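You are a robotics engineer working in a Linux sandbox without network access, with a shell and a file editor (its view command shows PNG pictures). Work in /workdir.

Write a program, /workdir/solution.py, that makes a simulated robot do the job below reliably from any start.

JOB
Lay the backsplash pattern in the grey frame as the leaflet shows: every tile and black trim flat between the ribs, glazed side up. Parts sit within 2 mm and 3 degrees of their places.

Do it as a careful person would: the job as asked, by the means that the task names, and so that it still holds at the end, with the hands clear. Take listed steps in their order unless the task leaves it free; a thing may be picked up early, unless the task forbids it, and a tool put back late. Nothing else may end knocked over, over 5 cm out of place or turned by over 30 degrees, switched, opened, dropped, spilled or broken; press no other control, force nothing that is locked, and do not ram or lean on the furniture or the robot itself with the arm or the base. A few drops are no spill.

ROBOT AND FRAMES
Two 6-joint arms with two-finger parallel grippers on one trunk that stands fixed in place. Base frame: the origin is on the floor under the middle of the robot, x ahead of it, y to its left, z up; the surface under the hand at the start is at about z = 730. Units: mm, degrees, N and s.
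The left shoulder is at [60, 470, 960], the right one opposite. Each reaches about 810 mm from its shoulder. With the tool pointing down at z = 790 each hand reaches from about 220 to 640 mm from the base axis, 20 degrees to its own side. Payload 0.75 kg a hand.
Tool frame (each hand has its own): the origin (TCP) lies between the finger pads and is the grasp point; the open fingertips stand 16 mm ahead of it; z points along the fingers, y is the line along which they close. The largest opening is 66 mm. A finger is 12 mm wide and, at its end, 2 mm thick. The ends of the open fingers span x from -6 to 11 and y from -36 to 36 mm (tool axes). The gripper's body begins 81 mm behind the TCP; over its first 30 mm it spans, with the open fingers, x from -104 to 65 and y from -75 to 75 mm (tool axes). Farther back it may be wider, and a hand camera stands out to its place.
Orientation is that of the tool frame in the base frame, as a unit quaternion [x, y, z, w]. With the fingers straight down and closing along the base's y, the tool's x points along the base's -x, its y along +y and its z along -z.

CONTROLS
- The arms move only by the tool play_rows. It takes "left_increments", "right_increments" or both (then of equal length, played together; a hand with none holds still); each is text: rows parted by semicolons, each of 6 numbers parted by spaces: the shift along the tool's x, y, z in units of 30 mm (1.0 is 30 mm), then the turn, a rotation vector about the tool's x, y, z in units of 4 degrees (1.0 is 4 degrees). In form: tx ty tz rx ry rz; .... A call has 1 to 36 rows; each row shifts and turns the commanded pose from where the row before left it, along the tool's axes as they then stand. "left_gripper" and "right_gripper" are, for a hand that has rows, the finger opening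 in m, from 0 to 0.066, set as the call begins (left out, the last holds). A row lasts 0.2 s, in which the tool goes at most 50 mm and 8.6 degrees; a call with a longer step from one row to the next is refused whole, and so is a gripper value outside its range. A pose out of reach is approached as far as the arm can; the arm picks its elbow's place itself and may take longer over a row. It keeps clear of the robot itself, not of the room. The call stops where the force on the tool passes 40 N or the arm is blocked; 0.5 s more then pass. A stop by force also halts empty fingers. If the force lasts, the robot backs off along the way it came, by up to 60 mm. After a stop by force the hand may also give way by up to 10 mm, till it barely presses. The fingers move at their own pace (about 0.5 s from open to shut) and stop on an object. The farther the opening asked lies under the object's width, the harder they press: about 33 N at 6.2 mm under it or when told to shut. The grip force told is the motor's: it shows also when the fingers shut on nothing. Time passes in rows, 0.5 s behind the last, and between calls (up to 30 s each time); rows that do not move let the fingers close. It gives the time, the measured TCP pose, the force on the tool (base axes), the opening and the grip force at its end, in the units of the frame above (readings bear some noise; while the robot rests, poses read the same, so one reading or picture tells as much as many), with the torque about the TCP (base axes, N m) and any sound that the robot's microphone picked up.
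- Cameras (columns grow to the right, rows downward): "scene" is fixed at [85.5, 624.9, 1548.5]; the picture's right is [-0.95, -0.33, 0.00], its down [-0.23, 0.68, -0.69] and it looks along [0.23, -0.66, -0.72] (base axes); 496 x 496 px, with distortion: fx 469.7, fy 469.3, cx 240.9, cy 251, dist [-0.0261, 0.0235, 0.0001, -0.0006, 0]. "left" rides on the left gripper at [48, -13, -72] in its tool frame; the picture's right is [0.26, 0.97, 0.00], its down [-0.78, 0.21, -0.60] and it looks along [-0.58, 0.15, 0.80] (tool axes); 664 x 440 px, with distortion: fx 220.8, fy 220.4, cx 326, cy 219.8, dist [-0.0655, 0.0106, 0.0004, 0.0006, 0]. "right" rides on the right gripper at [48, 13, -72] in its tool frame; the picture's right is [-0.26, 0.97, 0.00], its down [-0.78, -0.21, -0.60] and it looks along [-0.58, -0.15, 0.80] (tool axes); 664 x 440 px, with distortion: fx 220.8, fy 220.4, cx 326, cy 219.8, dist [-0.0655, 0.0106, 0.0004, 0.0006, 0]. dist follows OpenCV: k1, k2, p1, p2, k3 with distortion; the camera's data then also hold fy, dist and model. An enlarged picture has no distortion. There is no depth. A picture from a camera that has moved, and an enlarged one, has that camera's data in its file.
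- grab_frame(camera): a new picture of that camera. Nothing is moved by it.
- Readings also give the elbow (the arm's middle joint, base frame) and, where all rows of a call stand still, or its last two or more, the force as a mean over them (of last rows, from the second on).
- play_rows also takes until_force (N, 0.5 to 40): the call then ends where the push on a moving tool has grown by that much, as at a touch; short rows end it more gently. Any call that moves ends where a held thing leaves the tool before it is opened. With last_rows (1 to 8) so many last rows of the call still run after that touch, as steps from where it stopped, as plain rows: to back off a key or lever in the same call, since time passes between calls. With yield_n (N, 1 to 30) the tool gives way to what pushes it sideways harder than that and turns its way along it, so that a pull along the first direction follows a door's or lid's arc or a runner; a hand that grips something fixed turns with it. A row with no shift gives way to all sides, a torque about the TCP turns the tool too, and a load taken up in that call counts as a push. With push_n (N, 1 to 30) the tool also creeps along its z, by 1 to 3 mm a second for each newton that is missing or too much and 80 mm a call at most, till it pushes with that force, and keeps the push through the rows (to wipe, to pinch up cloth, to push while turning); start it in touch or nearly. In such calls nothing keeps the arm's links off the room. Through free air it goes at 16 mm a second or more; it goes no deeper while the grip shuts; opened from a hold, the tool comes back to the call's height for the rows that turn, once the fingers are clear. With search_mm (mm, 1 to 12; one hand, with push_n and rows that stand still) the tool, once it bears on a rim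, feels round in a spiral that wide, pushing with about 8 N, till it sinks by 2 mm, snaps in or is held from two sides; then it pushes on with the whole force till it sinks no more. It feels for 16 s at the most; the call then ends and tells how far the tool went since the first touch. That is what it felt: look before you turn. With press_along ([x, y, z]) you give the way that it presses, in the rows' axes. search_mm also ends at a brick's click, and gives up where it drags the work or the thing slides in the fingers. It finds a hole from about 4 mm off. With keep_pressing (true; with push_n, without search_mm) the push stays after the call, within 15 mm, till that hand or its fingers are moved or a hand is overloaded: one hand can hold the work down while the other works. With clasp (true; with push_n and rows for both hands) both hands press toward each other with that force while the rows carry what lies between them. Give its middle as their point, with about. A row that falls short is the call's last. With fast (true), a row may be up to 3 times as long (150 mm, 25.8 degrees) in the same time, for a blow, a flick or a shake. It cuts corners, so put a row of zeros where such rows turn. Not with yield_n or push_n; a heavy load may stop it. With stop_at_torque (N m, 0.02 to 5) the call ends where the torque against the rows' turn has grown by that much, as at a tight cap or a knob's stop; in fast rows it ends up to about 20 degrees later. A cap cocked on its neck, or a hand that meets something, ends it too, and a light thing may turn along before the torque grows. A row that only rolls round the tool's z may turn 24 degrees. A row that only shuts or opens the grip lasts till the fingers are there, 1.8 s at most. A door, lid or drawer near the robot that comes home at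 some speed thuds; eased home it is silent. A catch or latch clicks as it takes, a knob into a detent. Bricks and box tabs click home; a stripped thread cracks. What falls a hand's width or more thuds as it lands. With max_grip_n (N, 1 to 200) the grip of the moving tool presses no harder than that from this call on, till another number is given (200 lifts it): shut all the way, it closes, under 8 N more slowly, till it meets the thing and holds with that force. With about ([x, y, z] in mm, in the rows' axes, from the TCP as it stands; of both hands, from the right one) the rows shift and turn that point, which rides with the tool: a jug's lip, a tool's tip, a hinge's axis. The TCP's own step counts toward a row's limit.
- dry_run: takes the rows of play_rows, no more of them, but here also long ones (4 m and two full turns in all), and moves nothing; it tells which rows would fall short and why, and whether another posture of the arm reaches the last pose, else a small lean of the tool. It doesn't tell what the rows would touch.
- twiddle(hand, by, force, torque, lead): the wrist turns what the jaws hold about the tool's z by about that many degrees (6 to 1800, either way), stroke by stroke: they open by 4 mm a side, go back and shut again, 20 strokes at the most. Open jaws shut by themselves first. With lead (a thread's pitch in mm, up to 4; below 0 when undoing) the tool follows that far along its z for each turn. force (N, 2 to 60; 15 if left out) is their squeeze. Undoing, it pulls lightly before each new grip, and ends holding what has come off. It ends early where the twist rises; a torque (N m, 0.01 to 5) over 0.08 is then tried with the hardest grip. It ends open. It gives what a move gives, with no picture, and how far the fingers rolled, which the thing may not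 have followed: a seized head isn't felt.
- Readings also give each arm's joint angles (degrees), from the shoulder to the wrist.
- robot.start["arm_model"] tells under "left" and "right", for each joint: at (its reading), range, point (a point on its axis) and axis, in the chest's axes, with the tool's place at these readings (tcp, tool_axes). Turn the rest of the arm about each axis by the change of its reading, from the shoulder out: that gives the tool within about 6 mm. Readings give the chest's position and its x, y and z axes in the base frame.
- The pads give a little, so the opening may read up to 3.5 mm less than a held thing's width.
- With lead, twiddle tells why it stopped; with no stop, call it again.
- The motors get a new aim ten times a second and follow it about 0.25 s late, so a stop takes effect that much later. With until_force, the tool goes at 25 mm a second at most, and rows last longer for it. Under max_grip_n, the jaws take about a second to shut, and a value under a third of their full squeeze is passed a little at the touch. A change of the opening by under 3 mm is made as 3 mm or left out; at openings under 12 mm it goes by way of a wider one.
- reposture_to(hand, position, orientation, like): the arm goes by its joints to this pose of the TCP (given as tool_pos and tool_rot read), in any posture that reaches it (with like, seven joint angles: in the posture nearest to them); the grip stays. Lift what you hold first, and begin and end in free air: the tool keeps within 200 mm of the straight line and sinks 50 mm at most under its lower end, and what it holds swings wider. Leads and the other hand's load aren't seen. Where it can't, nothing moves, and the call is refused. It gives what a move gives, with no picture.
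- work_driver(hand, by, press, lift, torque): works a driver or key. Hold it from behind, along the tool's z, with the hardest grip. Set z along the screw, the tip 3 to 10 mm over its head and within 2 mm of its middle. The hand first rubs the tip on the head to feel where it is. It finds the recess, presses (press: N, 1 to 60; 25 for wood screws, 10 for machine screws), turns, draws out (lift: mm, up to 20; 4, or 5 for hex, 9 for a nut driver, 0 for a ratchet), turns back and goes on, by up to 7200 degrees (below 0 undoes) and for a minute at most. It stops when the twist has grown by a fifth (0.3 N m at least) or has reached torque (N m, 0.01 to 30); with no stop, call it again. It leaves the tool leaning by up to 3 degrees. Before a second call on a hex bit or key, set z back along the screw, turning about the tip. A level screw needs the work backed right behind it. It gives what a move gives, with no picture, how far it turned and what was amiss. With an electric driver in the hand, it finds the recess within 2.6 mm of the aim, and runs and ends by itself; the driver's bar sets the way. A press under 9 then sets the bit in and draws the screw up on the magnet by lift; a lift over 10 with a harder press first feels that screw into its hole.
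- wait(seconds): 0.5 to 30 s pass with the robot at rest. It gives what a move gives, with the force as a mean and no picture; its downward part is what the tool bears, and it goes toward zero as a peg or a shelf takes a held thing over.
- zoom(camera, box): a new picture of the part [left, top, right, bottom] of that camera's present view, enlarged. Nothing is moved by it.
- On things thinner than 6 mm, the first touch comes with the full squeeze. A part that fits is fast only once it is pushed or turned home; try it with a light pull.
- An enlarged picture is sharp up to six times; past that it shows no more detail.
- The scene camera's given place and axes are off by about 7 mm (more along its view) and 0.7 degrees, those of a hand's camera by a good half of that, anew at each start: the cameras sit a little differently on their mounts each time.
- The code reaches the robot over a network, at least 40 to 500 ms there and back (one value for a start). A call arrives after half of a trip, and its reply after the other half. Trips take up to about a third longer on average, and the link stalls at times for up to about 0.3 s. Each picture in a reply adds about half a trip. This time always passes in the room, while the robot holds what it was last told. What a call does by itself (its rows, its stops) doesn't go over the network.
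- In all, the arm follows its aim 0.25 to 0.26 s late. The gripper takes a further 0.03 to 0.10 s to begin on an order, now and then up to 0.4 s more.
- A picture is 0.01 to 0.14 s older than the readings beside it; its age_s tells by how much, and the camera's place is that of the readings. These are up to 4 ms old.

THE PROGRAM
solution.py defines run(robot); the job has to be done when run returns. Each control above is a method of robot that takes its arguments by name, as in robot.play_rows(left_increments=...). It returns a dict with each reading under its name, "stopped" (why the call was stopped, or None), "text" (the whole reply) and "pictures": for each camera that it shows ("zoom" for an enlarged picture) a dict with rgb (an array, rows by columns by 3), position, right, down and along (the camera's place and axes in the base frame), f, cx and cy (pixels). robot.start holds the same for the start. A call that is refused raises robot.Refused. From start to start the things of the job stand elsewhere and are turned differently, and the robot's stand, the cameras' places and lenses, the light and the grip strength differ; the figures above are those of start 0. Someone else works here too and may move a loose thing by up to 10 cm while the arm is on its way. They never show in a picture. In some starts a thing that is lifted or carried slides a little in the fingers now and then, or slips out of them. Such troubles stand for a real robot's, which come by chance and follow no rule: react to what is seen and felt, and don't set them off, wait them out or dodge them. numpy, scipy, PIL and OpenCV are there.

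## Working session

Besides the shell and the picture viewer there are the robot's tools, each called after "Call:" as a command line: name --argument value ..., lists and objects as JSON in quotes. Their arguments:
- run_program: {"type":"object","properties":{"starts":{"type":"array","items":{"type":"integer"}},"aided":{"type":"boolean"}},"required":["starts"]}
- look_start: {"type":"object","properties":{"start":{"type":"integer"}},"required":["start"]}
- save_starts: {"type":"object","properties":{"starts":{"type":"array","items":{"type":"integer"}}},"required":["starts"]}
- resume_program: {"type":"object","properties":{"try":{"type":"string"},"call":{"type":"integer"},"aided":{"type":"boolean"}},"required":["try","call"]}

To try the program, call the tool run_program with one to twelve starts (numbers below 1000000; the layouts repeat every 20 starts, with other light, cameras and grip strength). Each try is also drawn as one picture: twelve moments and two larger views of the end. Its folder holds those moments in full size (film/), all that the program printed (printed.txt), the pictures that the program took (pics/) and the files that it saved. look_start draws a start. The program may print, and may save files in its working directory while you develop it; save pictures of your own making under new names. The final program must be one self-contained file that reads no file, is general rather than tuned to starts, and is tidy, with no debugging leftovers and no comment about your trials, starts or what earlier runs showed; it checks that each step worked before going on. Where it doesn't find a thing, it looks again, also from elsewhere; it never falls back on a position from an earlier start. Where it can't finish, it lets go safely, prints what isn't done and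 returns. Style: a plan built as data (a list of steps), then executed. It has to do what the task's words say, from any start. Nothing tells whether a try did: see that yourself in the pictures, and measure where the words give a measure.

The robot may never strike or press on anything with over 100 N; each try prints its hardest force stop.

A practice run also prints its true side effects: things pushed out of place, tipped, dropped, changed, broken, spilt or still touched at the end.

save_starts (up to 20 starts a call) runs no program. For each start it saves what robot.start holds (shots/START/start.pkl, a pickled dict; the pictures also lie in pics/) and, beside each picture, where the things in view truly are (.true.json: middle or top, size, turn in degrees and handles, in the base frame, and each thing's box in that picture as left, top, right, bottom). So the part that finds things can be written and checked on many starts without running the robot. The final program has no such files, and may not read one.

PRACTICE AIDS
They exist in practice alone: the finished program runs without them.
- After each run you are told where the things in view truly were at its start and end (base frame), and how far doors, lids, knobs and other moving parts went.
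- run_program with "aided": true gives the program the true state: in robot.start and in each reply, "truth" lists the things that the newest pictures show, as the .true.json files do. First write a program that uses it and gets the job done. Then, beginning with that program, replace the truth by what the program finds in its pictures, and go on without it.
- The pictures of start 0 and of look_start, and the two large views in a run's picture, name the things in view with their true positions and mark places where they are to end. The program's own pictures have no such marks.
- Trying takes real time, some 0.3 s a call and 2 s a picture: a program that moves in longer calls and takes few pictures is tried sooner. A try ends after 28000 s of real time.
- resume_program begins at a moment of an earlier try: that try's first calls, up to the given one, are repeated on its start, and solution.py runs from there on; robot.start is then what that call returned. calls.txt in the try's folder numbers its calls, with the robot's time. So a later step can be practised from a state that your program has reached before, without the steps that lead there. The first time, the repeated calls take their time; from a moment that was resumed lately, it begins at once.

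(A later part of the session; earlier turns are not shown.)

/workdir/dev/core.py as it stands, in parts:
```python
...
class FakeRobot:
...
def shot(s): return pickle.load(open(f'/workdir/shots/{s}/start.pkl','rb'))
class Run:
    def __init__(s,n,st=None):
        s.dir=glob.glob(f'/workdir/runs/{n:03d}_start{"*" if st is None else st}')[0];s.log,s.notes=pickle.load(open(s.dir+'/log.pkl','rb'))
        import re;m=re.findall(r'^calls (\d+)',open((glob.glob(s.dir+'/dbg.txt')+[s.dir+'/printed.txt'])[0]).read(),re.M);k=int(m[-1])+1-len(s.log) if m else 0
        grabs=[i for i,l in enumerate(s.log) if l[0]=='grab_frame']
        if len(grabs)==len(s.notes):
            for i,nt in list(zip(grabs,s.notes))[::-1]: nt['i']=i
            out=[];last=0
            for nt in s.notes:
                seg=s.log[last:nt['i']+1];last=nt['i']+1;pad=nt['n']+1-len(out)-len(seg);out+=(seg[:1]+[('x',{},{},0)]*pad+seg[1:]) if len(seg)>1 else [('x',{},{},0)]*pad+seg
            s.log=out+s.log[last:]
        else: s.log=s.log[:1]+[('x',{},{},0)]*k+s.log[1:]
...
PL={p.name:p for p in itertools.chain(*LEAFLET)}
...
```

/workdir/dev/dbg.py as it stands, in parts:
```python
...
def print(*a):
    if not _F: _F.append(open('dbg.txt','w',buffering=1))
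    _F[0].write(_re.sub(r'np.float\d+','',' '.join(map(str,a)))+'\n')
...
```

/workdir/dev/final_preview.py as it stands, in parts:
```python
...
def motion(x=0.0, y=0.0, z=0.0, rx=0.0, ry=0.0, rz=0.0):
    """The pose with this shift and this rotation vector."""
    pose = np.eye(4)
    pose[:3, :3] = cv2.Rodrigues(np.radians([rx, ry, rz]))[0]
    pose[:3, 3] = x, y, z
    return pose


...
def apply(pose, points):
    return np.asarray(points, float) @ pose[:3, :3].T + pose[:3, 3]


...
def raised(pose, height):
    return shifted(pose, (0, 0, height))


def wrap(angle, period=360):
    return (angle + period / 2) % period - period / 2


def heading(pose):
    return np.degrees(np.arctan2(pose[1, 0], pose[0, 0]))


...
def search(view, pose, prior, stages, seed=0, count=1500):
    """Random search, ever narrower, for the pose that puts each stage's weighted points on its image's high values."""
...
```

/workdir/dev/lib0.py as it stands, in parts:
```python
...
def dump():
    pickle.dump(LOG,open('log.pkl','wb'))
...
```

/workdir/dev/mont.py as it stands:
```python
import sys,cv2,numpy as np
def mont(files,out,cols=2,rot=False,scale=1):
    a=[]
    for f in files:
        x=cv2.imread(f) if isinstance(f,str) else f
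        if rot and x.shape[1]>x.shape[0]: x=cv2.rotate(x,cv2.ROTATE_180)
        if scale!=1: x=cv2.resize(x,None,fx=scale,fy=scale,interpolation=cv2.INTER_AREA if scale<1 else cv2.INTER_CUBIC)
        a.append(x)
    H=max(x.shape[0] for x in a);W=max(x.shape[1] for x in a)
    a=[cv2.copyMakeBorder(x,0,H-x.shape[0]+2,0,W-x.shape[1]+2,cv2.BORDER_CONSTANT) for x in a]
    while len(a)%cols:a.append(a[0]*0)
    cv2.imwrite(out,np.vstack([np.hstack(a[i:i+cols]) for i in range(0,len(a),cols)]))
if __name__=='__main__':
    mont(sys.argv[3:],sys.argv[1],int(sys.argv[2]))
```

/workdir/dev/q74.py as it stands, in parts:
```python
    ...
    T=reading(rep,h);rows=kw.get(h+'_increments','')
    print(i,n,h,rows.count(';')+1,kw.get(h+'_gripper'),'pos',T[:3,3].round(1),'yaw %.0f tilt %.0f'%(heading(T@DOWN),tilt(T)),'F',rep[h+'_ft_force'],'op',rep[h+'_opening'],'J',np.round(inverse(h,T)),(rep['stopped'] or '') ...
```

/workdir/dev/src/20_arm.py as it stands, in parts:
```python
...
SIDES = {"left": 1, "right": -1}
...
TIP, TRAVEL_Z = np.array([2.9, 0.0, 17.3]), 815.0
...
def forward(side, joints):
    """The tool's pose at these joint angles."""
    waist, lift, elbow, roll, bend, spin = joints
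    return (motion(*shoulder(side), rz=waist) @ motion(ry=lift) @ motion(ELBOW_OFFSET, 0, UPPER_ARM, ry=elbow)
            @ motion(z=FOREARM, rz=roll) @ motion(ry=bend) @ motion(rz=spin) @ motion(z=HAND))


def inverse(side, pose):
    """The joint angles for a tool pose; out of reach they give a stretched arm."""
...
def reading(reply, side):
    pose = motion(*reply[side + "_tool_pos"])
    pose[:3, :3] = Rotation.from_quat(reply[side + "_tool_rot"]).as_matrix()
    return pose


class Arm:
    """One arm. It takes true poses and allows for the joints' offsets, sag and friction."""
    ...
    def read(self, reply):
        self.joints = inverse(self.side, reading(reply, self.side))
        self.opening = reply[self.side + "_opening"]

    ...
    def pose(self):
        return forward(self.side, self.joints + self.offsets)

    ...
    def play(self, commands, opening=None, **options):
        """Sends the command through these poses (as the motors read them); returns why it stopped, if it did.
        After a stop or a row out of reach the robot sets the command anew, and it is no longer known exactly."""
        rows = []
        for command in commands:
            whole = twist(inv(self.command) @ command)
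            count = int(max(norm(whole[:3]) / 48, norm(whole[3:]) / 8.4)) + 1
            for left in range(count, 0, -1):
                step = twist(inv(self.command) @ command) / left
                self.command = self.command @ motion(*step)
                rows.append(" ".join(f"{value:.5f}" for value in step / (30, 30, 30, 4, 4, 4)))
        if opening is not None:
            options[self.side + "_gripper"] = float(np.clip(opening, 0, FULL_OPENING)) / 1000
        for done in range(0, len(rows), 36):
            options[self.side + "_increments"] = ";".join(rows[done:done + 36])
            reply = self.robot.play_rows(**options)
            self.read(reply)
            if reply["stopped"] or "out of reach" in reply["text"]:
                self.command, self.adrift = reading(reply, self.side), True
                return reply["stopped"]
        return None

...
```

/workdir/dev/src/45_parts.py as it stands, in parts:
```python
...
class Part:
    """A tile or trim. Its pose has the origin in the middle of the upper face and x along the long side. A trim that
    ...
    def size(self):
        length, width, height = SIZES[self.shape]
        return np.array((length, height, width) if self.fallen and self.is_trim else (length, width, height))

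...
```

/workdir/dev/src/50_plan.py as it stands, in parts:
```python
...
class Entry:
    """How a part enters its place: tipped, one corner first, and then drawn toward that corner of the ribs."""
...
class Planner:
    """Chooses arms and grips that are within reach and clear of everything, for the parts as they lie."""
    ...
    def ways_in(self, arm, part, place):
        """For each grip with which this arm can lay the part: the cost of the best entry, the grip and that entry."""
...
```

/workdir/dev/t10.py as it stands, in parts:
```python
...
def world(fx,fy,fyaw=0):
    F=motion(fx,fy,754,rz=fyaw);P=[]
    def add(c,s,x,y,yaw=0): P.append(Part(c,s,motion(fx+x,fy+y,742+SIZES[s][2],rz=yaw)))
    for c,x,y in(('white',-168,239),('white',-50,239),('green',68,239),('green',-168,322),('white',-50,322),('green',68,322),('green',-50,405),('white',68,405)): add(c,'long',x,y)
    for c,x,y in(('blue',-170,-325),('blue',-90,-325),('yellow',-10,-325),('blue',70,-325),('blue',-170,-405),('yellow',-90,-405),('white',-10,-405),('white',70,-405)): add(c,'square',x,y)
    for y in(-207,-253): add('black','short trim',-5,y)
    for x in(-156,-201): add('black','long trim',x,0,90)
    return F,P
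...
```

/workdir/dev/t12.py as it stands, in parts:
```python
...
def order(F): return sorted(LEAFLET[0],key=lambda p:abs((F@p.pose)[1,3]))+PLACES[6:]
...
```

```bash
cd /workdir/runs; grep -v "locate\|frame \|gap \|held \|part [0-9]" 047_start2096/dbg.txt | cut -c1-200 | tail -52; grep -v "frame " 047_start2104/dbg.txt | cut -c1-220 | grep -A14 "gap seated .0.58"
```

```text
   grasp miss [ 0.16 -0.6  -0.88  0.22  0.13  0.05]
far trim: the left arm stopped on its way: INJECTED drop
      found black long trim -1 [448.3  106.07 779.35   0.01  -0.02  89.77]
   survey missing {} 20
   STEP far trim stand_up left 0/0/-25/6.0 call 529 
   grasp miss [-0.72 -1.07  0.6   0.29  0.39  0.08]
   taker miss [-2.6   1.82 -0.3   0.15 -0.52 -0.32] False
   taker 13.3 20.5
   STEP far trim lay left 0/0/0/6.5 call 557 (array([ 1, -1]), 12, -90, (111.64999999999999))
   grasp miss [ 0.61 -0.23  0.65 -0.11  0.24 -0.01]
   SEAT far trim [112.09   1.45   8.69] [-111.98    0.13    4.81   -0.01    1.4    -0.47] [0.67 0.48 0.35 0.17 0.16 0.2 ] 
   STEP far trim shove left 20/0/-171.5/11.0 call 583 116.23403540057109
   grasp miss [-2.1   0.03  0.65 -0.36 -0.01  0.46]
   shoved [ 3.65  2.22 -1.4 ] [-0.45 -0.52 -0.55 -0.29 -0.16 -0.21]
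   SEAT far trim [0.07 1.57 0.74] [-0.03 -0.84  0.49  0.   -0.09 -0.26] [0.78 0.48 0.34 0.17 0.18 0.26] 
checkpoint 13 call 593
   STEP left trim put_down right 0/0/0/11.0 call 593 
   grasp miss [-0.13 -0.22  0.01  0.08  0.09 -0.12]
   STEP left trim lay left 0/0/-30/6.5 call 610 (array([ 1, -1]), 12, 0, (18.0))
   grasp miss [-1.28  1.4   0.25 -0.08 -0.19  0.04]
left trim: the left arm stopped on its way: INJECTED drop
      found black short trim 0 [401.43  31.85 785.81   0.01  -0.2    2.33]
   survey missing {} 20
   STEP left trim lay left 0/0/0/6.5 call 633 (array([ 1, -1]), 12, 0, (18.0))
   grasp miss [-0.67  0.66 -0.73 -0.16 -0.34 -0.06]
   SEAT left trim [16.33  0.97  6.35] [-16.24   0.21   3.67   0.01   1.62   0.46] [0.52 0.52 0.36 0.17 0.2  0.24] 
   STEP left trim shove left 20/0/-106.5/11.0 call 655 20.486193033003246
   grasp miss [ 0.23 -1.23 -0.73  0.16  0.1  -0.21]
   shoved [ 3.66 -2.1  -0.35] [ 0.69 -0.36 -0.72 -0.42 -0.15  0.7 ]
   SEAT left trim [0.18 0.87 0.8 ] [ 0.13 -0.22  0.65 -0.01 -0.09  0.39] [0.64 0.71 0.44 0.17 0.22 0.24] 
checkpoint 14 call 665
   STEP right trim lay right 0/0/0/6.5 call 665 (array([1, 1]), 12, 0, (18.0))
   grasp miss [-0.37  1.29 -0.48  0.09 -0.22  0.22]
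right trim: the right arm stopped on its way: INJECTED drop
      found black short trim 0 [ 440.14  -88.21  785.88    0.33   -0.36 -177.81]
   survey missing {} 20
   STEP right trim lay right 0/0/0/6.5 call 694 (array([1, 1]), 12, 0, (18.0))
   grasp miss [ 0.54  0.73 -1.13 -0.24 -0.02  0.25]
   SEAT right trim [16.03  0.71  5.98] [-15.96  -0.32   3.35   0.     1.59  -0.24] [0.54 0.54 0.37 0.17 0.21 0.24] 
   STEP right trim shove right 20/0/-106.5/11.0 call 728 20.212032427465317
   grasp miss [-0.68  0.46  0.25 -0.12  0.38 -0.09]
   shoved [ 4.38  1.42 -0.85] [-0.69 -0.38 -0.8   0.24 -0.05 -0.5 ]
   SEAT right trim [0.1  0.44 0.59] [-0.08  0.19  0.55  0.01 -0.02 -0.16] [0.65 0.72 0.44 0.17 0.22 0.25] 
checkpoint 15 call 738
   STEP near trim lay left 0/0/0/6.5 call 738 (array([1, 1]), 12, -90, (18.0))
   grasp miss [-1.52 -0.28 -0.2   0.04 -0.29  0.13]
near trim: the left arm stopped on its way: INJECTED drop
   survey missing {('black', 'long trim'): 1} 19
   survey missing {('black', 'long trim'): 1} 19
   survey missing {('black', 'long trim'): 1} 19
Could not lay the near trim no part for the near trim is within reach
calls 1557 real s 3600 robot s 3442.2
   gap seated [0.58 0.29 1.86]
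   locate square [((2.98), 84, 84, 0)] [ 1.94  0.51  2.11 -0.03 -7.42 -0.4 ]
   locate square [((3.0), 84, 84, 0)] [ 2.08  0.31  2.06 -0.03 -7.47 -0.4 ]
   locate square [((3.0), 84, 84, 0)] [-0.11 -0.16 -0.03 -0.12 -0.26 -0.04]
   locate square [((3.0), 84, 84, 0)] [ 0.65 -0.17 -0.6   0.    0.02  0.07]
   locate square [((3.0), 84, 84, 0)] [ 0.11  0.3  -0.94  0.01 -0.01  0.23]
   locate square [((3.0), 84, 84, 0)] [-1.26  1.66  0.01 -0.04 -0.89  0.1 ]
      found blue square 0 [ 381.69 -314.65  752.47   -0.01   -0.88    1.67]
   locate square [((2.98), 83, 84, 0)] [ 2.8  -0.55 -0.57 -0.    0.03 -0.04]
   locate square [((3.0), 84, 84, 0)] [ 1.05  0.67 -1.55  0.05  0.05  0.19]
   locate square [((2.98), 82, 84, 0)] [ 0.79  4.45  1.3  -0.59 -0.11  0.17]
      found blue square 0 [ 390.71 -243.78  753.17   -0.51   -0.24   45.38]
   locate square [((2.92), 84, 84, 0)] [ 2.44  0.88 -0.28 -0.02  0.04 -0.14]
   locate square [((2.8), 67, 84, 0)] [-1.46  2.01 -1.4   0.    0.08 -0.43]
   locate square [((2.86), 72, 84, 0)] [ 0.38 -0.47  0.01 -0.01 -0.08  0.17]
```

```bash
cd /workdir/dev; python3 - <<'EOF'
import cv2,glob
from mont import mont
import pickle
log,notes=pickle.load(open('/workdir/runs/047_start2096/log.pkl','rb'))
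print([(n['n'],n['tag'],n['side']) for n in notes if 745<n['n']<775])
fs=sorted(glob.glob('/workdir/runs/047_start2096/film/*'));print(fs[-4:])
EOF
python3 q57.py 47:2096:757 47:2096:759 2>&1 | tail -3; cat q57.py
```

```text
[(753, 'lifted', 'left'), (761, 'at', 'left'), (763, 'at', 'left'), (765, 'at', 'left'), (767, 'at', 'left'), (769, 'at', 'left'), (771, 'at', 'left'), (773, 'at', 'left')]
['/workdir/runs/047_start2096/film/08_1966s.png', '/workdir/runs/047_start2096/film/09_2692s.png', '/workdir/runs/047_start2096/film/10_2984s.png', '/workdir/runs/047_start2096/film/11_3442s.png']
47:2096:757 761 at
47:2096:759 761 at
from core import *
ims=[]
for a in sys.argv[1:]:
    n,s,c=map(int,a.split(':'));r=Run(n,s);nt=[x for x in r.notes if x['n']>=c][0];print(a,nt['n'],nt['tag']);v=r.view(nt);ims.append(bgr(v)[20:-60,20:-20])
save(ims,2)
```

```bash
cd /workdir/dev; python3 q57.py 47:2096:761 47:2096:763 47:2096:765 47:2096:767
```

```text
47:2096:761 761 at
47:2096:763 763 at
47:2096:765 765 at
47:2096:767 767 at
```

View /workdir/v/a.png

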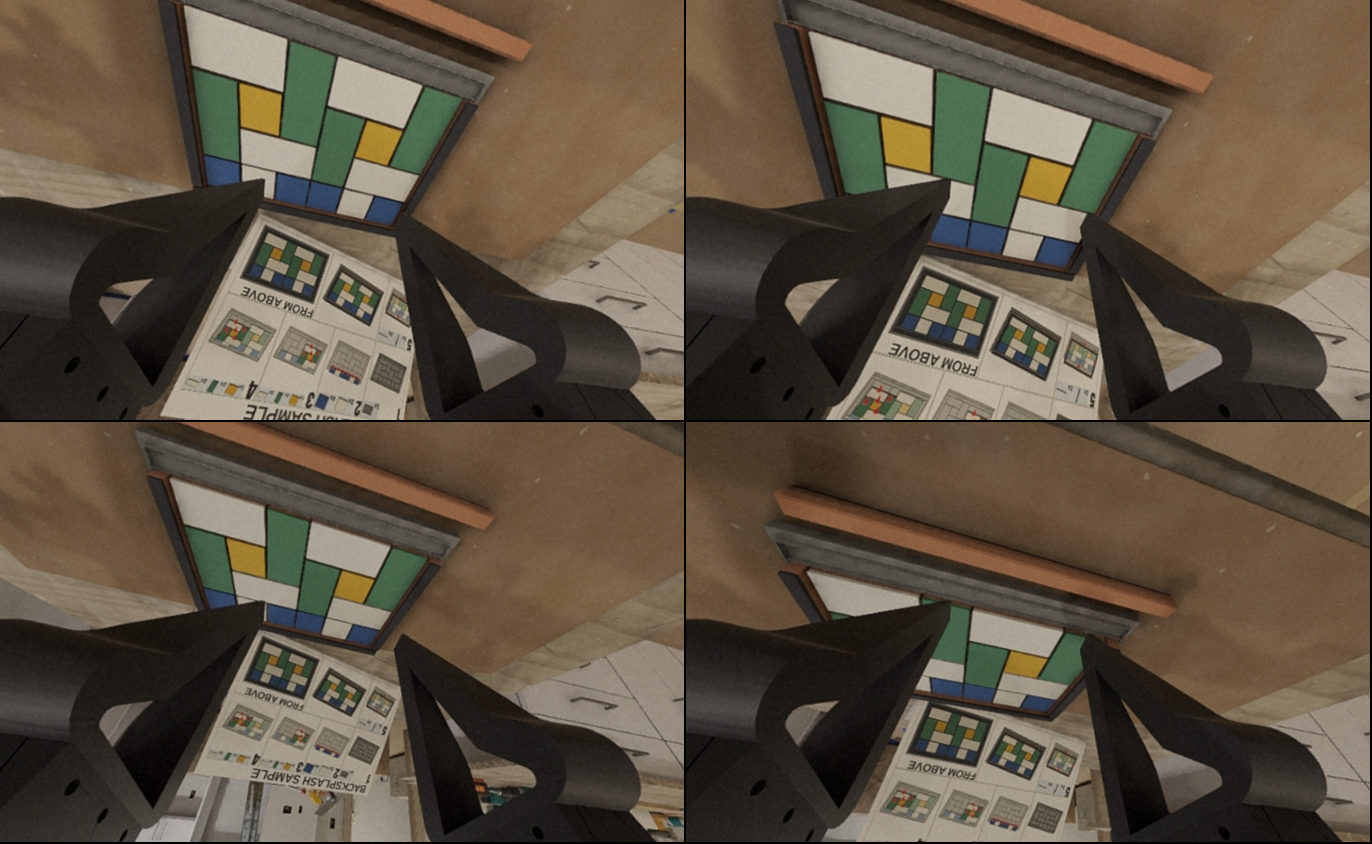

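```bash
cd /workdir/dev; python3 - <<'EOF'
from core import *
s=shot(0)
for j in s['arm_model']['right']['joints'] if 'joints' in s['arm_model']['right'] else s['arm_model']['right'].items(): print(j)
print(s['right_joint angles'],inverse('right',reading(s,'right')))
# extremes of joints reached in all logs, and out-of-reach messages
import re
C=Counter();mx=[]
for f in sorted(glob.glob('/workdir/runs/04[2-7]_*/log.pkl')+glob.glob('/workdir/runs/03[6-9]_*/log.pkl')):
    log,notes=pickle.load(open(f,'rb'))
    for n,kw,r,_ in log:
        if 'left_tool_pos' in r and n=='play_rows':
            for h in SIDES:
                if h+'_increments' in kw:
                    j=inverse(h,reading(r,h));mx.append(j)
                    for m in re.findall(r'\(row \d+: ([^;]*);',r['text']): C[m,round(j[1]),round(j[2])]+=1
mx=np.array(mx);print(mx.min(0),mx.max(0));print(np.percentile(mx[:,1],[99,99.9,99.99]));print(C.most_common(30))
EOF
```

```text
('at', [20.77, 6.86, 0.0, 86.81, 0.11, 87.11, 20.51])
('range', [[-175.0, 175.0], [-104.0, 70.0], [0.0, 0.0], [2.0, 178.0], [-175.0, 175.0], [-105.0, 126.0], [-175.0, 175.0]])
('point', [[60.0, -470.0, -48.0], [60.0, -470.0, 0.0], [60.0, -470.0, 0.0], [148.8, -436.3, 290.7], [335.4, -365.6, 278.0], [428.7, -330.2, 271.6], [427.3, -330.5, 166.9]])
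('axis', [[0.0, 0.0, 1.0], [-0.3546, 0.935, 0.0], [0.0, 0.0, 0.0], [-0.3546, 0.935, 0.0], [0.9331, 0.3538, -0.0639], [-0.3544, 0.9351, 0.0019], [-0.0132, -0.003, -0.9999]])
('slides', [False, False, False, False, False, False, False])
('tcp', [426.1, -330.8, 71.9])
('tool_axes', [[-0.9999, -0.0035, 0.0125], [-0.0036, 1.0, -0.0029], [-0.0124, -0.003, -0.9999]])
[20.8, 6.9, 0.0, 86.8, 0.1, 87.1, 20.5] [20.8   6.83 86.84  0.03 87.05 20.57]
[ -73.02  -35.18   11.83 -110.95    8.28 -156.42] [ 74.46  70.2  159.84 113.64 125.94 167.5 ]
[63.72 67.53 69.82]
[(('the arm would meet the other arm', 58, 43), 7), (('the arm would meet the other arm', 55, 48), 6), (('joint 5 at its end (1 is at the shoulder)', 68, 31), 6), (('the arm would meet the other arm', 56, 46), 5), (('the arm would meet the other arm', 57, 45), 5), (('the arm would meet the other arm', 57, 44), 5), (('joint 5 at its end (1 is at the shoulder)', 68, 29), 5), (('the arm would meet the other arm', 55, 47), 5), (('the arm would meet the other arm', 50, 55), 5), (('the arm would meet the other arm', 54, 49), 5), (("the arm would meet the robot's body", 31, 92), 4), (("the arm would meet the robot's body", 11, 147), 4), (('the arm would meet the other arm', 59, 39), 4), (('joint 5 at its end (1 is at the shoulder)', 66, 31), 4), (('joint 5 at its end (1 is at the shoulder)', 64, 33), 4), (('joint 5 at its end (1 is at the shoulder)', 67, 30), 4), (('the arm would meet the other arm', 52, 53), 4), (("the arm would meet the robot's body", 30, 93), 3), (("the arm would meet the robot's body", 17, 135), 3), (('joint 5 at its end (1 is at the shoulder)', 65, 32), 3), (('joint 5 at its end (1 is at the shoulder)', 67, 31), 3), (('the arm would meet the other arm', 47, 59), 3), (('the arm would meet the other arm', 49, 55),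 3), (('joint 5 at its end (1 is at the shoulder)', 67, 32), 3), (('joint 5 at its end (1 is at the shoulder)', 64, 34), 3), (('the arm would meet the other arm', 54, 50), 3), (("the arm would meet the robot's body", 17, 134), 2), (("the arm would meet the robot's body", 31, 90), 2), (("the arm would meet the robot's body", 32, 88), 2), (("the arm would meet the robot's body", 31, 91), 2)]
```

```bash
cd /workdir/dev; cat t12.py | head -40; cat > q118.py <<'EOF'
from core import *
out=[]
for f in sorted(glob.glob('/workdir/runs/0[2-4]*/log.pkl')):
    try: log,notes=pickle.load(open(f,'rb'))
    except Exception as e: continue
    if not log[0][2].get('truth') or len(notes)<20 or 'off' not in notes[-1] or notes[0]['n']>8: continue
    fr=[x for x in log[0][2]['truth'] if 'frame' in x['name']]
    ns=[x for x in notes if x['n']<=33]
    try: off={h:[x for x in ns if x['side']==h][-1]['off'] for h in SIDES}
    except IndexError: continue
    F=ns[-1]['frame'];d=np.r_[F[:2,3]-fr[0]['centre'][:2],F[2,3]-754,wrap(heading(F)-fr[0]['yaw']-90)]
    if len(off['left'])!=6 or norm(d[:2])>25: continue
    out.append((f.split('/')[3],off,d,fr[0]['centre'][:2]))
out=list({o[0].split('start')[1]:o for o in out}.values())
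print(len(out));print(np.std([o[1]['left'] for o in out],0),np.std([o[1]['right'] for o in out],0),np.mean([o[2] for o in out],0),np.std([o[2] for o in out],0))
pickle.dump(out,open('calibs.pkl','wb'))
print([(o[0],o[3]) for o in out if o[3][0]>550])
EOF
python3 q118.py
```

```text
from t10 import *
def order(F): return sorted(LEAFLET[0],key=lambda p:abs((F@p.pose)[1,3]))+PLACES[6:]
if __name__=='__main__':
  arms={h:Arm(FakeRobot(shot(0)),h) for h in SIDES}
  for fx,fy,*fa in eval(sys.argv[1]):
    F,P=world(fx,fy,*fa);print('==',fx,fy);T=time.time()
    for place in order(F)[:int(sys.argv[2])]:
        t=time.time();out=play(arms,F,P,place);print(f'{place.name[-15:]:10s} {time.time()-t:4.1f}s',out)
115
[0.99 0.33 0.56 2.39 1.29 1.63] [1.1  0.36 0.59 2.68 1.25 1.51] [ 2.39 -0.48 -0.69  0.15] [3.29 3.63 0.7  0.5 ]
[('023_start13', [555.0, 40.0]), ('022_start4', [555.0, 90.0]), ('023_start17', [555.0, 40.0]), ('023_start7', [555.0, 90.0]), ('027_start104', [555.0, 90.0]), ('027_start107', [555.0, 90.0]), ('026_start113', [555.0, 40.0]), ('027_start117', [555.0, 40.0]), ('027_start124', [555.0, 90.0]), ('028_start133', [555.0, 40.0]), ('027_start147', [555.0, 90.0]), ('027_start157', [555.0, 40.0]), ('034_start324', [555.0, 90.0]), ('034_start353', [555.0, 40.0]), ('036_start2004', [555.0, 90.0]), ('036_start2013', [555.0, 40.0]), ('037_start2024', [555.0, 90.0]), ('038_start2027', [555.0, 90.0]), ('039_start2037', [555.0, 40.0]), ('038_start2044', [555.0, 90.0]), ('039_start2053', [555.0, 40.0]), ('039_start2067', [555.0, 90.0]), ('042_start2073', [555.0, 40.0]), ('042_start2077', [555.0, 40.0]), ('042_start2084', [555.0, 90.0]), ('047_start2097', [555.0, 40.0]), ('047_start2104', [555.0, 90.0])]
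```

```bash
cd /workdir/dev; cat t10.py | head -40; cat > q119.py <<'EOF'
# far row: is there a way in, for each calibration?
from t12 import *
cal=pickle.load(open('calibs.pkl','rb'))
arms={h:Arm(FakeRobot(shot(0)),h) for h in SIDES}
for fx,fy in ((555,40),(555,90)):
    C=Counter();costs=[]
    for name,off,d,_ in cal:
        for h in SIDES: arms[h].offsets=off[h]
        F,P=world(fx+d[0],fy+d[1],d[3]);F=raised(F,d[2]);r='';cs=[]
        for place in order(F)[:3]:
            part=next(p for p in P if p.kind==place.kind and not p.place)
            pl=Planner(list(arms.values()),F,F,P,Counter());w=sorted(((w[0]+w[1].cost,a.side[0],w[1].lean,w[2].roll,tuple(w[2].toward)) for a in arms.values() for w in pl.ways_in(a,part,place)))
            r+='.' if w else 'X';cs.append(w[0][0] if w else 999)
            part.pose=F@place.pose;part.place=place;part.seat=place.pose
        C[r]+=1;costs.append(cs)
    print(fx,fy,C,np.percentile(costs,[10,50,90],axis=0).round().tolist())
EOF
time python3 q119.py
```

```text
from core import *
def world(fx,fy,fyaw=0):
    F=motion(fx,fy,754,rz=fyaw);P=[]
    def add(c,s,x,y,yaw=0): P.append(Part(c,s,motion(fx+x,fy+y,742+SIZES[s][2],rz=yaw)))
    for c,x,y in(('white',-168,239),('white',-50,239),('green',68,239),('green',-168,322),('white',-50,322),('green',68,322),('green',-50,405),('white',68,405)): add(c,'long',x,y)
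    for c,x,y in(('blue',-170,-325),('blue',-90,-325),('yellow',-10,-325),('blue',70,-325),('blue',-170,-405),('yellow',-90,-405),('white',-10,-405),('white',70,-405)): add(c,'square',x,y)
    for y in(-207,-253): add('black','short trim',-5,y)
    for x in(-156,-201): add('black','long trim',x,0,90)
    return F,P
def play(arms,F,P,place):
    out=''
    for k in range(5):
        s=Planner(list(arms.values()),F,motion(*F[:3,3]),P,Counter()).next_step(place)
        if not s:
            out+=' NONE';p=[p for p in P if not p.place and p.kind==place.kind][0];break
        g=s.grip;p=s.part;p.stray=True;out+=f' | {s.action} {s.arm.side[0]} {g.lean}/{g.roll}/{g.offset:.0f}/{g.depth} c{s.cost:.0f} e{s.arm.joints_for(p.pose@motion(rz=s.turn)@g.tool)[2]:.0f}'
        if s.action=='lay':
            e=s.target;out+=f' dir {np.int8(e.direction)} yaw {heading(e.seat):.0f} roll {e.roll} out {e.slack[0]:.0f} q {s.arm.joints_for(F@e.pose(p,(*e.slack,0))@g.tool).round()[[1,2,5]]}'
            if not p.is_trim: break
            p.pose=F@replace(e,roll=0).pose(p,(e.slack[0],0,0))
        elif s.action=='put_down': p.pose=s.target;out+=f' at {twist(inv(F)@p.pose)[[0,1,2,5]].round()}'
        elif s.action=="stand_up": p.pose=s.target[1].target;p.fallen=0;out+=f" taker {s.target[1].grip.lean} at {twist(inv(F)@p.pose)[[0,1,2,5]].round()}"
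        else:
            out+=f' by {s.target:.0f}';p.pose=p.pose@motion(rz=s.turn)@motion(s.target)
            if norm((p.pose-F@place.pose)[:2,3])<8: break
    p.pose=F@place.pose;p.place=place;p.seat=place.pose;p.fallen=0
    return out
if __name__=='__main__':
  arms={h:Arm(FakeRobot(shot(0)),h) for h in SIDES}
  for fx,fy,*fa in eval(sys.argv[1]):
    F,P=world(fx,fy,*fa);print('==',fx,fy);T=time.time()
    for place in PLACES:
        t=time.time();out=play(arms,F,P,place)
        if len(sys.argv)>2 or 'trim' in place.name or 'NONE' in out: print(f'{place.name[-18:]:10s} {time.time()-t:4.1f}s',out)
        elif ' at ' in out: print('h',end='')
    print('total',round(time.time()-T))
555 40 Counter({'...': 84, 'X..': 31}) [[83.0, 74.0, 60.0], [91.0, 78.0, 64.0], [999.0, 81.0, 66.0]]
555 90 Counter({'...': 101, 'X..': 14}) [[81.0, 74.0, 59.0], [89.0, 79.0, 63.0], [999.0, 82.0, 65.0]]
real	1m48.929s
user	1m48.996s
sys	0m0.080s
```

```bash
cd /workdir/dev; cat > q120.py <<'EOF'
import glob,re,collections
C=collections.defaultdict(collections.Counter);bad=[]
for f in sorted(glob.glob('/workdir/runs/03[4-9]*/dbg.txt')+glob.glob('/workdir/runs/04*/dbg.txt')):
    L=open(f).read().split('\n');idx=[i for i,l in enumerate(L) if 'STEP' in l]+[len(L)]
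    for a,b in zip(idx,idx[1:]):
        m=re.search(r'STEP (.* tile .*) lay (\w+) (\d+)/.*array\(\[ ?(-?\d), +(-?\d)\]\), (\d+), (-?\d+)',L[a])
        if not m: continue
        seg=L[a+1:b];seats=[l for l in seg if 'SEAT '+m[1] in l]
        if not seats or any('stopped' in l for l in seg): continue
        again=b<len(L) and m[1] in L[b] or any('Could not' in l for l in seg)
        key=(int(m[6]),int(m[3])>=27);C[key][bool(again)]+=1
        if again: bad.append((f.split('/')[3],m[1][-15:],m[3],m[4],m[5],m[6],m[7],[l for l in seg if 'gap' in l][-1][:50],seats[-1].split(m[1])[1][:70],L[b][-60:] if b<len(L) else 'END'))
for k in sorted(C): print(k,dict(C[k]))
for b in bad: print(*b)
EOF
python3 q120.py
```

```text
(10, False) {False: 228, True: 11}
(10, True) {False: 21, True: 1}
(13, False) {False: 667, True: 6}
(13, True) {False: 111, True: 2}
(17, False) {False: 35}
(21, False) {False: 18}
(21, True) {False: 79, True: 8}
037_start2020 row 2, column 3 8 1 1 13 0    gap [-1.7   7.14  8.42] aimed [-1.5   1.09 -2.4  [ 0.49  1.25 12.13] [ 0.38 -1.05 11.69 -0.13 -0.48  0.26] [0.48 0.42  lay right 0/0/0/5.0 call 414 (array([ 1, -1]), 10, 0, (3.5))
037_start2020 row 2, column 3 0 1 -1 10 0    gap [-3.01  8.21  9.92] aimed [-1.5   2.01 -2.4  [ 2.27  6.6  12.2 ] [ 2.09  6.24 11.63 -0.22 -0.6  -0.45] [0.5  0.42  3 lay right 8/0/0/5.0 call 499 (array([1, 1]), 10, 0, (3.5))
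037_start2020 row 2, column 3 8 1 1 10 0    gap [ 0.16 -3.24  9.46] aimed [1.2 1.2 0.8] [ 0  [ 0.92  3.34 12.24] [-0.77  3.04 11.76 -0.21 -0.49  0.37] [0.49 0.42  lay right 0/0/0/5.0 call 531 (array([-1, -1]), 10, 0, (1.5))
037_start2020 row 2, column 3 0 -1 -1 10 0    gap [3.97 7.   7.94] aimed [-1.51  1.95 -2.4 ]   [ 1.76  5.7  12.18] [ 1.61  5.38 11.6  -0.21 -0.62  0.39] [0.5  0.42  lay right 0/0/0/5.0 call 574 (array([ 1, -1]), 10, 0, (3.5))
037_start2020 row 2, column 3 0 1 -1 10 0    gap [-2.3   7.98  9.76] aimed [-1.5   1.64 -2.4  [ 1.83  6.9  12.19] [ 1.65  6.54 11.6  -0.12 -0.66 -0.44] [0.5  0.42  lay right 8/0/0/5.0 call 621 (array([-1,  1]), 10, 0, (1.5))
037_start2020 row 2, column 3 8 -1 1 10 0    gap landed [ 2.65 -3.62 10.83] [1.39 1.92 0.08]  [ 2.1   4.   12.22] [ 1.81  3.41 11.76 -0.16 -0.49 -0.72] [0.49 0.42  3 lay right 8/0/0/5.0 call 649 (array([1, 1]), 10, 0, (3.5))
037_start2020 row 2, column 3 8 1 1 10 0    gap [ 0.5  -3.57  9.54] aimed [1.2 1.2 0.8] [ 0  [ 1.44  2.73 12.25] [-1.33  2.51 11.78 -0.16 -0.51  0.27] [0.49 0.42  lay right 0/0/0/5.0 call 681 (array([-1, -1]), 10, 0, (1.5))
037_start2020 row 2, column 3 0 -1 -1 10 0    gap [6.85 9.66 8.63] aimed [ 0.39  3.08 -2.4 ]   [ 2.97  9.42 12.17] [ 2.5   8.46 11.61 -0.23 -0.57  1.17] [0.5  0.42  lay left 16/0/0/5.0 call 724 (array([-1,  1]), 10, 0, (1.5))
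037_start2020 row 2, column 3 16 -1 1 10 0    gap [3.98 7.87 7.95] aimed [-0.78  2.58 -2.4 ]   [ 2.13  4.88 12.16] [ 1.54 -3.67 11.67 -0.16 -0.52 -1.48] [0.49 0.42  lay right 0/0/0/5.0 call 770 (array([ 1, -1]), 10, 0, (3.5))
037_start2020 row 2, column 3 0 1 -1 10 0    gap [-3.18  7.59  9.91] aimed [-1.5   0.97 -1.6  [ 2.61  5.62 12.26] [ 2.44  5.28 11.57 -0.27 -0.72 -0.43] [0.5  0.42  lay right 8/0/0/5.0 call 820 (array([-1,  1]), 10, 0, (1.5))
037_start2020 row 2, column 3 8 -1 1 10 0    gap [ 3.56 -3.92  9.44] aimed [1.5 1.2 0.8] [ 1  [ 3.21  5.28 12.13] [ 3.08  5.01 11.6  -0.13 -0.59  0.33] [0.5  0.42  3 lay left 16/0/0/5.0 call 851 (array([1, 1]), 10, 0, (3.5))
037_start2020 row 2, column 3 22 1 1 10 0    gap [-3.2   7.53  9.65] aimed [1.2 3.  0.8] [-0  [ 1.88  3.38 12.1 ] [ 1.56 -2.73 11.67 -0.06 -0.51 -0.8 ] [0.49 0.42  lay left 38/0/0/5.0 call 917 (array([ 1, -1]), 10, 0, (3.5))
037_start2020 row 2, column 3 38 1 -1 10 0    gap [ 1.59 -3.05  9.46] aimed [2.04 1.2  0.8 ]   [ 5.7   2.49 20.97] [ -4.21  -1.66  10.92   0.04 -12.41  -1.03] [0.46 lay left 16/0/0/5.0 call 950 (array([-1,  1]), 10, 0, (1.5))
037_start2027 row 1, column 6 35 -1 -1 21 0    gap seated [0.79 0.06 2.29]  [2.08 2.01 6.06] [ 0.94 -1.17  2.43 -0.13 -9.24 -2.12] [0.57 0.42 0.4 END
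037_start2034 row 1, column 4 31 -1 -1 21 0    gap seated [0.15 0.41 2.15]  [4.02 0.69 5.4 ] [ 3.64  0.51  2.17 -0.24 -7.99  0.44] [0.6  0.43 0.4 lumn 4 shove left 30/-24/40.1/7.0 call 66 -7.887957092119336
037_start2034 row 1, column 5 27 -1 -1 13 0    gap seated [0.38 0.64 1.97]  [2.5  0.8  5.34] [ 1.66 -0.22  1.98 -0.49 -8.19 -1.5 ] [0.58 0.43 0.4 umn 5 shove right 30/24/40.1/7.0 call 143 -5.913891467473263
037_start2034 row 1, column 6 16 -1 -1 13 0    gap seated [0.65 0.65 1.96]  [2.15 1.16 5.44] [ 1.39 -0.62  2.38 -0.2  -7.69 -1.38] [0.55 0.43 0.4 umn 6 shove right 30/12/40.1/7.0 call 227 -5.642960812526553
038_start2027 row 1, column 1 22 1 1 13 0    gap seated [-1.39 -0.11  2.46]  [3.48 1.68 5.72] [ 2.36 -0.77  2.53  0.16 -7.84 -2.28] [0.51 0.42 0.4 olumn 1 shove left 30/0/40.1/7.0 call 279 -6.607275399128071
038_start2034 row 1, column 4 31 -1 -1 21 0    gap seated [-0.15  0.09  2.8 ]  [3.37 0.71 5.12] [ 2.56 -0.12  2.05 -0.2  -7.73 -1.51] [0.62 0.43 0.4 lumn 4 shove left 30/-24/40.1/7.0 call 68 -6.813250359764083
038_start2034 row 3, column 2 35 -1 1 21 90    gap seated [-0.12 -0.62  2.31]  [5.44 1.01 5.39] [ 4.8  -0.44  2.38 -1.37 -6.27  1.35] [0.47 0.74 0.5 olumn 2 shove left 20/0/-34.5/7.0 call 380 9.046532887449686
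038_start2034 row 3, column 4 16 1 -1 13 0    gap [2.71 6.38 2.25] aimed [-3.44 -0.05  0.8 ]   [ 0.49  3.53 11.92] [-0.08  1.64  5.16 16.54 -0.6  -1.1 ] [0.57 0.46  at row 3, column 4 shove right 10/12/58.5/3.5 call 552 -57.8
038_start2051 row 1, column 4 31 -1 1 21 90    gap seated [-0.86  0.53  1.87]  [6.01 1.43 5.34] [ 4.44 -0.03  2.58 -0.59 -6.64 -3.48] [0.43 0.73 0.4 olumn 4 shove left 30/0/-34.5/7.0 call 103 8.688255863960563
039_start2034 row 1, column 6 27 -1 -1 13 0    gap seated [-0.71  0.43  2.69]  [4.14 1.01 5.84] [ 3.61  0.71  2.61 -0.59 -7.71 -0.79] [0.55 0.42 0.4 umn 6 shove right 30/24/40.1/7.0 call 118 -7.861861475696173
039_start2034 row 3, column 5 22 1 1 13 90    gap [0.4  3.   2.47] aimed [-0.2 -0.6  0.4] [ 0  [3.24 2.13 5.22] [ 3.14 -2.02  4.7  -1.14 -0.18  0.26] [0.43 0.6  0.4 lumn 5 shove left -20/0/34.5/3.5 call 632 -4.135378787675794
039_start2037 row 4, column 2 0 -1 -1 13 -90    gap seated [ 0.44 -0.01  2.4 ]  [0.37 4.65 4.47] [-0.29 -4.4   2.47 -4.87  0.1   0.21] [0.46 0.52 0.3 olumn 2 shove left 20/0/-34.5/7.0 call 460 8.651806407433185
039_start2059 row 2, column 4 27 -1 -1 21 -90    gap seated [ 0.94 -0.31 -0.19]  [0.97 5.47 5.1 ] [ 0.52 -4.48  2.85 -5.23  0.19  1.11] [0.48 0.56 0.3 lumn 4 shove right 20/0/-34.5/7.0 call 399 8.729041653003833
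042_start2073 row 1, column 5 35 -1 -1 21 0    gap seated [-1.71  0.55  0.68]  [4.04 2.34 5.49] [-2.43 -0.61  2.3  -7.   -0.93 -3.92] [0.69 0.43 0.4 mn 5 shove right 38/-24/-34.5/7.0 call 109 4.858658504041177
047_start2104 row 1, column 6 31 -1 -1 21 0    gap seated [0.58 0.29 1.86]  [2.29 0.69 5.22] [ 1.9   0.51  2.15 -0.14 -7.72 -0.47] [0.6  0.43 0.4 END
```

```bash
cd /workdir/dev; cat > q121.py <<'EOF'
from core import *
def show(d,name):
    log,notes=pickle.load(open(f'/workdir/runs/{d}/log.pkl','rb'))
    L=open(f'/workdir/runs/{d}/dbg.txt').read();import re
    c=int(re.search(f'STEP [a-z]+ square tile at {name} lay .* call (\\d+)',L)[1])
    nt=[n for n in notes if n['n']>c and n['tag']=='laid'][0];h=nt['side'];print(d,name,'laid pic',nt['n'])
    for i in range(nt['n']-7,nt['n']+1):
        n,kw,r,_=log[i]
        if 'left_tool_pos' in r and n!='grab_frame':
            j=inverse(h,reading(r,h));T=forward(h,j+nt['off'])
            print(i,n,kw.get(h+'_gripper',''),'tip',apply(inv(nt['frame']),apply(T,TIP)),'F',r[h+'_ft_force'],r[h+'_opening'],r['time_s'],[l for l in r['text'].split('\n') if 'sound' in l or 'heard' in l])
        else: print(i,n,[(x['centre'],x['tilt'],x['yaw']) for x in r.get('truth',[]) if norm(np.subtract(x['centre'],apply(T,TIP)))<45] if i>nt['n']-7 else '')
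show('047_start2104','row 1, column 6');show('039_start2034','row 1, column 6');show('038_start2051','row 1, column 4')
EOF
python3 q121.py; cat e32.py
```

```text
047_start2104 row 1, column 6 laid pic 132
125 grab_frame 
126 play_rows  tip [  77.82 -123.99   20.97] F [13.4, 11.9, -3.6] 43.8 228.6 []
127 play_rows  tip [  76.3  -124.93   20.89] F [12.9, 13.3, -4.2] 43.8 230.0 []
128 play_rows  tip [  75.31 -125.2    20.87] F [12.4, 11.3, -3.7] 43.8 231.1 []
129 grab_frame [([629.0, -34.0, 771.0], 21, -89.0)]
130 play_rows 0.053 tip [  75.16 -126.39   19.25] F [5.6, 5.9, -3.9] 52.8 233.2 []
131 play_rows  tip [  75.29 -126.44   51.41] F [2.5, 1.9, -5.2] 52.8 234.7 []
132 grab_frame [([630.0, -30.0, 763.0], 7, -90.0)]
039_start2034 row 1, column 6 laid pic 114
107 play_rows  tip [  74.21 -121.86   16.67] F [1.4, 2.9, 5.1] 44.0 195.9 []
108 play_rows  tip [  74.52 -121.54   16.78] F [-9.2, -8.7, 3.8] 44.0 196.9 []
109 play_rows  tip [  73.16 -122.21   16.71] F [9.6, 8.5, -4.8] 44.0 197.9 []
110 play_rows  tip [  73.48 -122.43   16.65] F [0.9, 1.9, 4.0] 44.0 198.7 []
111 grab_frame [([585.0, -46.0, 768.0], 14, -90.0)]
112 play_rows 0.053 tip [  74.04 -122.98   17.07] F [-0.6, -1.3, 0.4] 53.0 201.0 []
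113 play_rows  tip [  76.33 -125.14   53.52] F [0.7, 2.6, -4.1] 53.0 202.2 []
114 grab_frame [([587.0, -43.0, 763.0], 7, -91.0)]
038_start2051 row 1, column 4 laid pic 99
92 play_rows  tip [ 70.67 -22.21  25.49] F [-10.9, -10.0, 2.4] 43.9 146.1 []
93 play_rows  tip [ 71.22 -20.23  20.58] F [-6.5, -6.7, 3.2] 43.9 147.1 []
94 grab_frame []
95 play_rows  tip [ 68.04 -23.73  20.23] F [11.9, 11.8, -3.2] 43.9 148.6 []
96 grab_frame []
97 play_rows 0.053 tip [ 67.86 -24.03  19.84] F [11.6, 9.8, -4.3] 52.9 150.0 []
98 play_rows  tip [ 66.16 -25.57  52.48] F [2.4, 2.5, -5.2] 52.9 151.2 []
99 grab_frame []
def main(robot):
    cell=restore_note(robot,FOLDER,CALL)
    if LOST: cell.look_for(*[p for p in cell.parts if p.stray and not p.place])
    for place in PLACES:
        if not any(p.place==place for p in cell.parts):
            fill(cell,place);COUNT.pop()
            if not COUNT: break
    for arm in cell.arms.values(): arm.travel(parking(arm.side))
```

```bash
cd /workdir/dev; cat > q122.py <<'EOF'
from core import *
import re
rows=[]
for f in sorted(glob.glob('/workdir/runs/03[6-9]*/dbg.txt')+glob.glob('/workdir/runs/04*/dbg.txt')):
    d=os.path.dirname(f)
    try: log,notes=pickle.load(open(d+'/log.pkl','rb'))
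    except Exception: continue
    if notes[-1]['n']>=len(log) or log[notes[-1]['n']][0]!='grab_frame' or not log[0][2].get('truth'): continue
    L=open(f).read().split('\n');idx=[i for i,l in enumerate(L) if 'STEP' in l]+[len(L)]
    for a,b in zip(idx,idx[1:]):
        m=re.search(r'STEP (.* tile .*) lay (\w+) (\d+)/.*call (\d+) .*array\(\[ ?(-?\d), +(-?\d)\]\), (\d+), (-?\d+)',L[a])
        if not m: continue
        gaps=[l for l in L[a+1:b] if 'gap' in l]
        if not gaps or 'seated' not in gaps[-1] or any('stopped' in l for l in L[a+1:b]): continue
        gap=np.array(re.search(r'\[(.*)\]',gaps[-1])[1].split(),float);place=PL[m[1]];c=int(m[4])
        laid=[n for n in notes if n['n']>c and n['tag']=='laid']
        if not laid: continue
        nt=[n for n in notes if c<n['n']<laid[0]['n'] and n['tag']=='seated'][-1];t=log[nt['n']][2].get('truth') or []
        fr=[x for l in log[:nt['n']+1] for x in l[2].get('truth') or [] if 'frame' in x['name']][-1];F=motion(*fr['centre'][:2],754,rz=wrap(fr['yaw']+90,180))
        part=Part(place.colour,place.shape,None);seat=motion(place.x,place.y,12,rz=int(m[8]));e=Entry(seat,np.array([int(m[5]),int(m[6])]),int(m[7]),np.degrees(3.8/part.size[0]),None)
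        est=apply(F@e.pose(part,gap),(0,0,-6));t=[x for x in t if 'tile' in x['name'] and norm(x['centre']-est)<12]
        if not t: continue
        err=(F@seat)[:3,:3].T@(t[0]['centre']-est)
        rows.append((d.split('/')[-1],nt['n'],place.colour,place.shape,int(m[3]),int(m[7]),int(m[5]),err,gap,wrap(fr['yaw']+90,180)))
pickle.dump(rows,open('seated.pkl','wb'));print(len(rows))
for col in('blue','white','green','yellow'):
  for lo,hi in((0,10),(10,24),(24,40)):
    E=np.array([r[7] for r in rows if r[2]==col and lo<=r[4]<hi])
    if len(E): print(col,lo,len(E),'mean',E.mean(0),'sd',E.std(0),'max x',E[:,0].max().round(1),E[:,0].min().round(1))
for r in sorted(rows,key=lambda r:-abs(r[7][0]))[:25]: print(*r)
EOF
python3 q122.py
```

```text
897
blue 0 98 mean [ 0.32 -0.04 -0.12] sd [0.61 0.58 0.52] max x 2.2 -1.5
blue 10 42 mean [ 0.82 -0.1  -0.04] sd [0.86 0.57 0.71] max x 3.4 -0.9
blue 24 48 mean [ 1.01 -0.12  0.09] sd [1.24 0.56 0.66] max x 5.1 -0.6
white 0 210 mean [ 0.18 -0.08  0.34] sd [0.68 0.75 0.69] max x 1.8 -1.5
white 10 84 mean [ 0.33 -0.15  0.14] sd [0.93 0.65 0.78] max x 2.8 -2.0
white 24 67 mean [ 0.96 -0.19  0.51] sd [0.98 0.79 0.9 ] max x 4.4 -1.5
green 0 185 mean [ 0.06 -0.14  0.26] sd [0.59 0.71 0.61] max x 1.5 -1.4
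green 10 28 mean [ 0.36 -0.22  0.14] sd [0.62 0.56 0.73] max x 1.5 -1.0
green 24 19 mean [ 0.61 -0.3   0.36] sd [0.54 0.69 0.64] max x 1.7 -0.1
yellow 0 66 mean [ 0.28 -0.08 -0.38] sd [0.47 0.56 0.54] max x 1.5 -0.9
yellow 10 32 mean [ 0.6  -0.   -0.34] sd [0.71 0.45 0.46] max x 2.4 -0.8
yellow 24 18 mean [ 0.62 -0.03 -0.33] sd [0.8  0.49 0.4 ] max x 3.0 -0.2
037_start2027 98 blue square 35 21 -1 [ 5.13 -0.07 -0.78] [0.79 0.06 2.29] 0.0
038_start2034 61 blue square 31 21 -1 [ 5.07 -0.1  -1.29] [-0.15  0.09  2.8 ] 0.0
037_start2034 136 white square 27 13 -1 [ 4.42 -0.5  -1.73] [0.38 0.64 1.97] 0.0
038_start2034 112 white square 27 13 -1 [ 3.87 -1.26 -1.73] [-1.07  0.4   2.97] 0.0
037_start2034 59 blue square 31 21 -1 [ 3.77 -0.42 -0.64] [0.15 0.41 2.15] 0.0
039_start2034 111 blue square 27 13 -1 [ 3.51 -1.29 -1.45] [-0.71  0.43  2.69] 0.0
038_start2034 193 blue square 16 13 -1 [ 3.4  -0.34 -1.54] [-1.6   0.48  1.78] 0.0
037_start2034 220 blue square 16 13 -1 [ 3.15 -0.51 -1.72] [0.65 0.65 1.96] 0.0
038_start2034 373 yellow square 35 21 -1 [ 3.04 -0.61 -0.8 ] [-0.12 -0.62  2.31] 0.0
037_start2024 91 blue square 35 21 -1 [ 2.83 -1.08 -0.17] [-2.91  1.07 -0.32] 0.0
038_start2051 53 white square 22 17 -1 [ 2.76 -1.16 -1.91] [-2.9  -0.15  0.75] 0.0
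038_start2027 448 yellow square 22 13 1 [ 2.36 -0.49 -0.52] [ 1.16  0.65 -0.24] 0.0
047_start2104 129 blue square 31 21 -1 [ 2.34 -0.3  -0.35] [0.58 0.29 1.86] 0.0
042_start2073 379 yellow square 16 13 1 [ 2.26  0.58 -0.07] [1.06 0.72 1.31] 0.0
042_start2080 399 white long 31 13 -1 [ 2.26 -0.17 -0.43] [-1.87  0.31  1.65] 0.0
036_start2010 267 blue square 0 10 1 [ 2.15 -0.45 -0.06] [0.78 1.18 1.38] 5.0
038_start2034 296 blue square 22 10 1 [2.14 1.03 0.82] [0.89 0.52 1.5 ] 0.0
037_start2027 70 white square 38 21 -1 [ 2.14 -0.25 -0.03] [-2.22  0.74 -1.46] 0.0
042_start2084 73 white square 38 21 -1 [2.11 1.06 0.3 ] [-2.19  1.05  0.21] 0.0
047_start2101 232 blue square 16 13 -1 [2.11 0.13 0.79] [-2.31  0.27  1.45] 0.0
047_start2100 458 white long 31 13 -1 [2.08 0.59 0.9 ] [ 0.31  0.55 -0.68] 0.0
042_start2078 168 white square 22 13 -1 [ 2.07 -0.11 -0.46] [-1.27  0.03 -0.3 ] 0.0
039_start2058 478 white long 31 13 -1 [ 2.07 -0.66  0.15] [-0.68  0.8  -0.93] 0.0
042_start2090 195 blue square 0 10 1 [ 2.06 -0.15  0.3 ] [ 0.78 -0.12  1.02] 5.0
039_start2067 83 white square 38 21 -1 [2.06 0.68 0.01] [-2.14  0.67  0.5 ] 0.0
```

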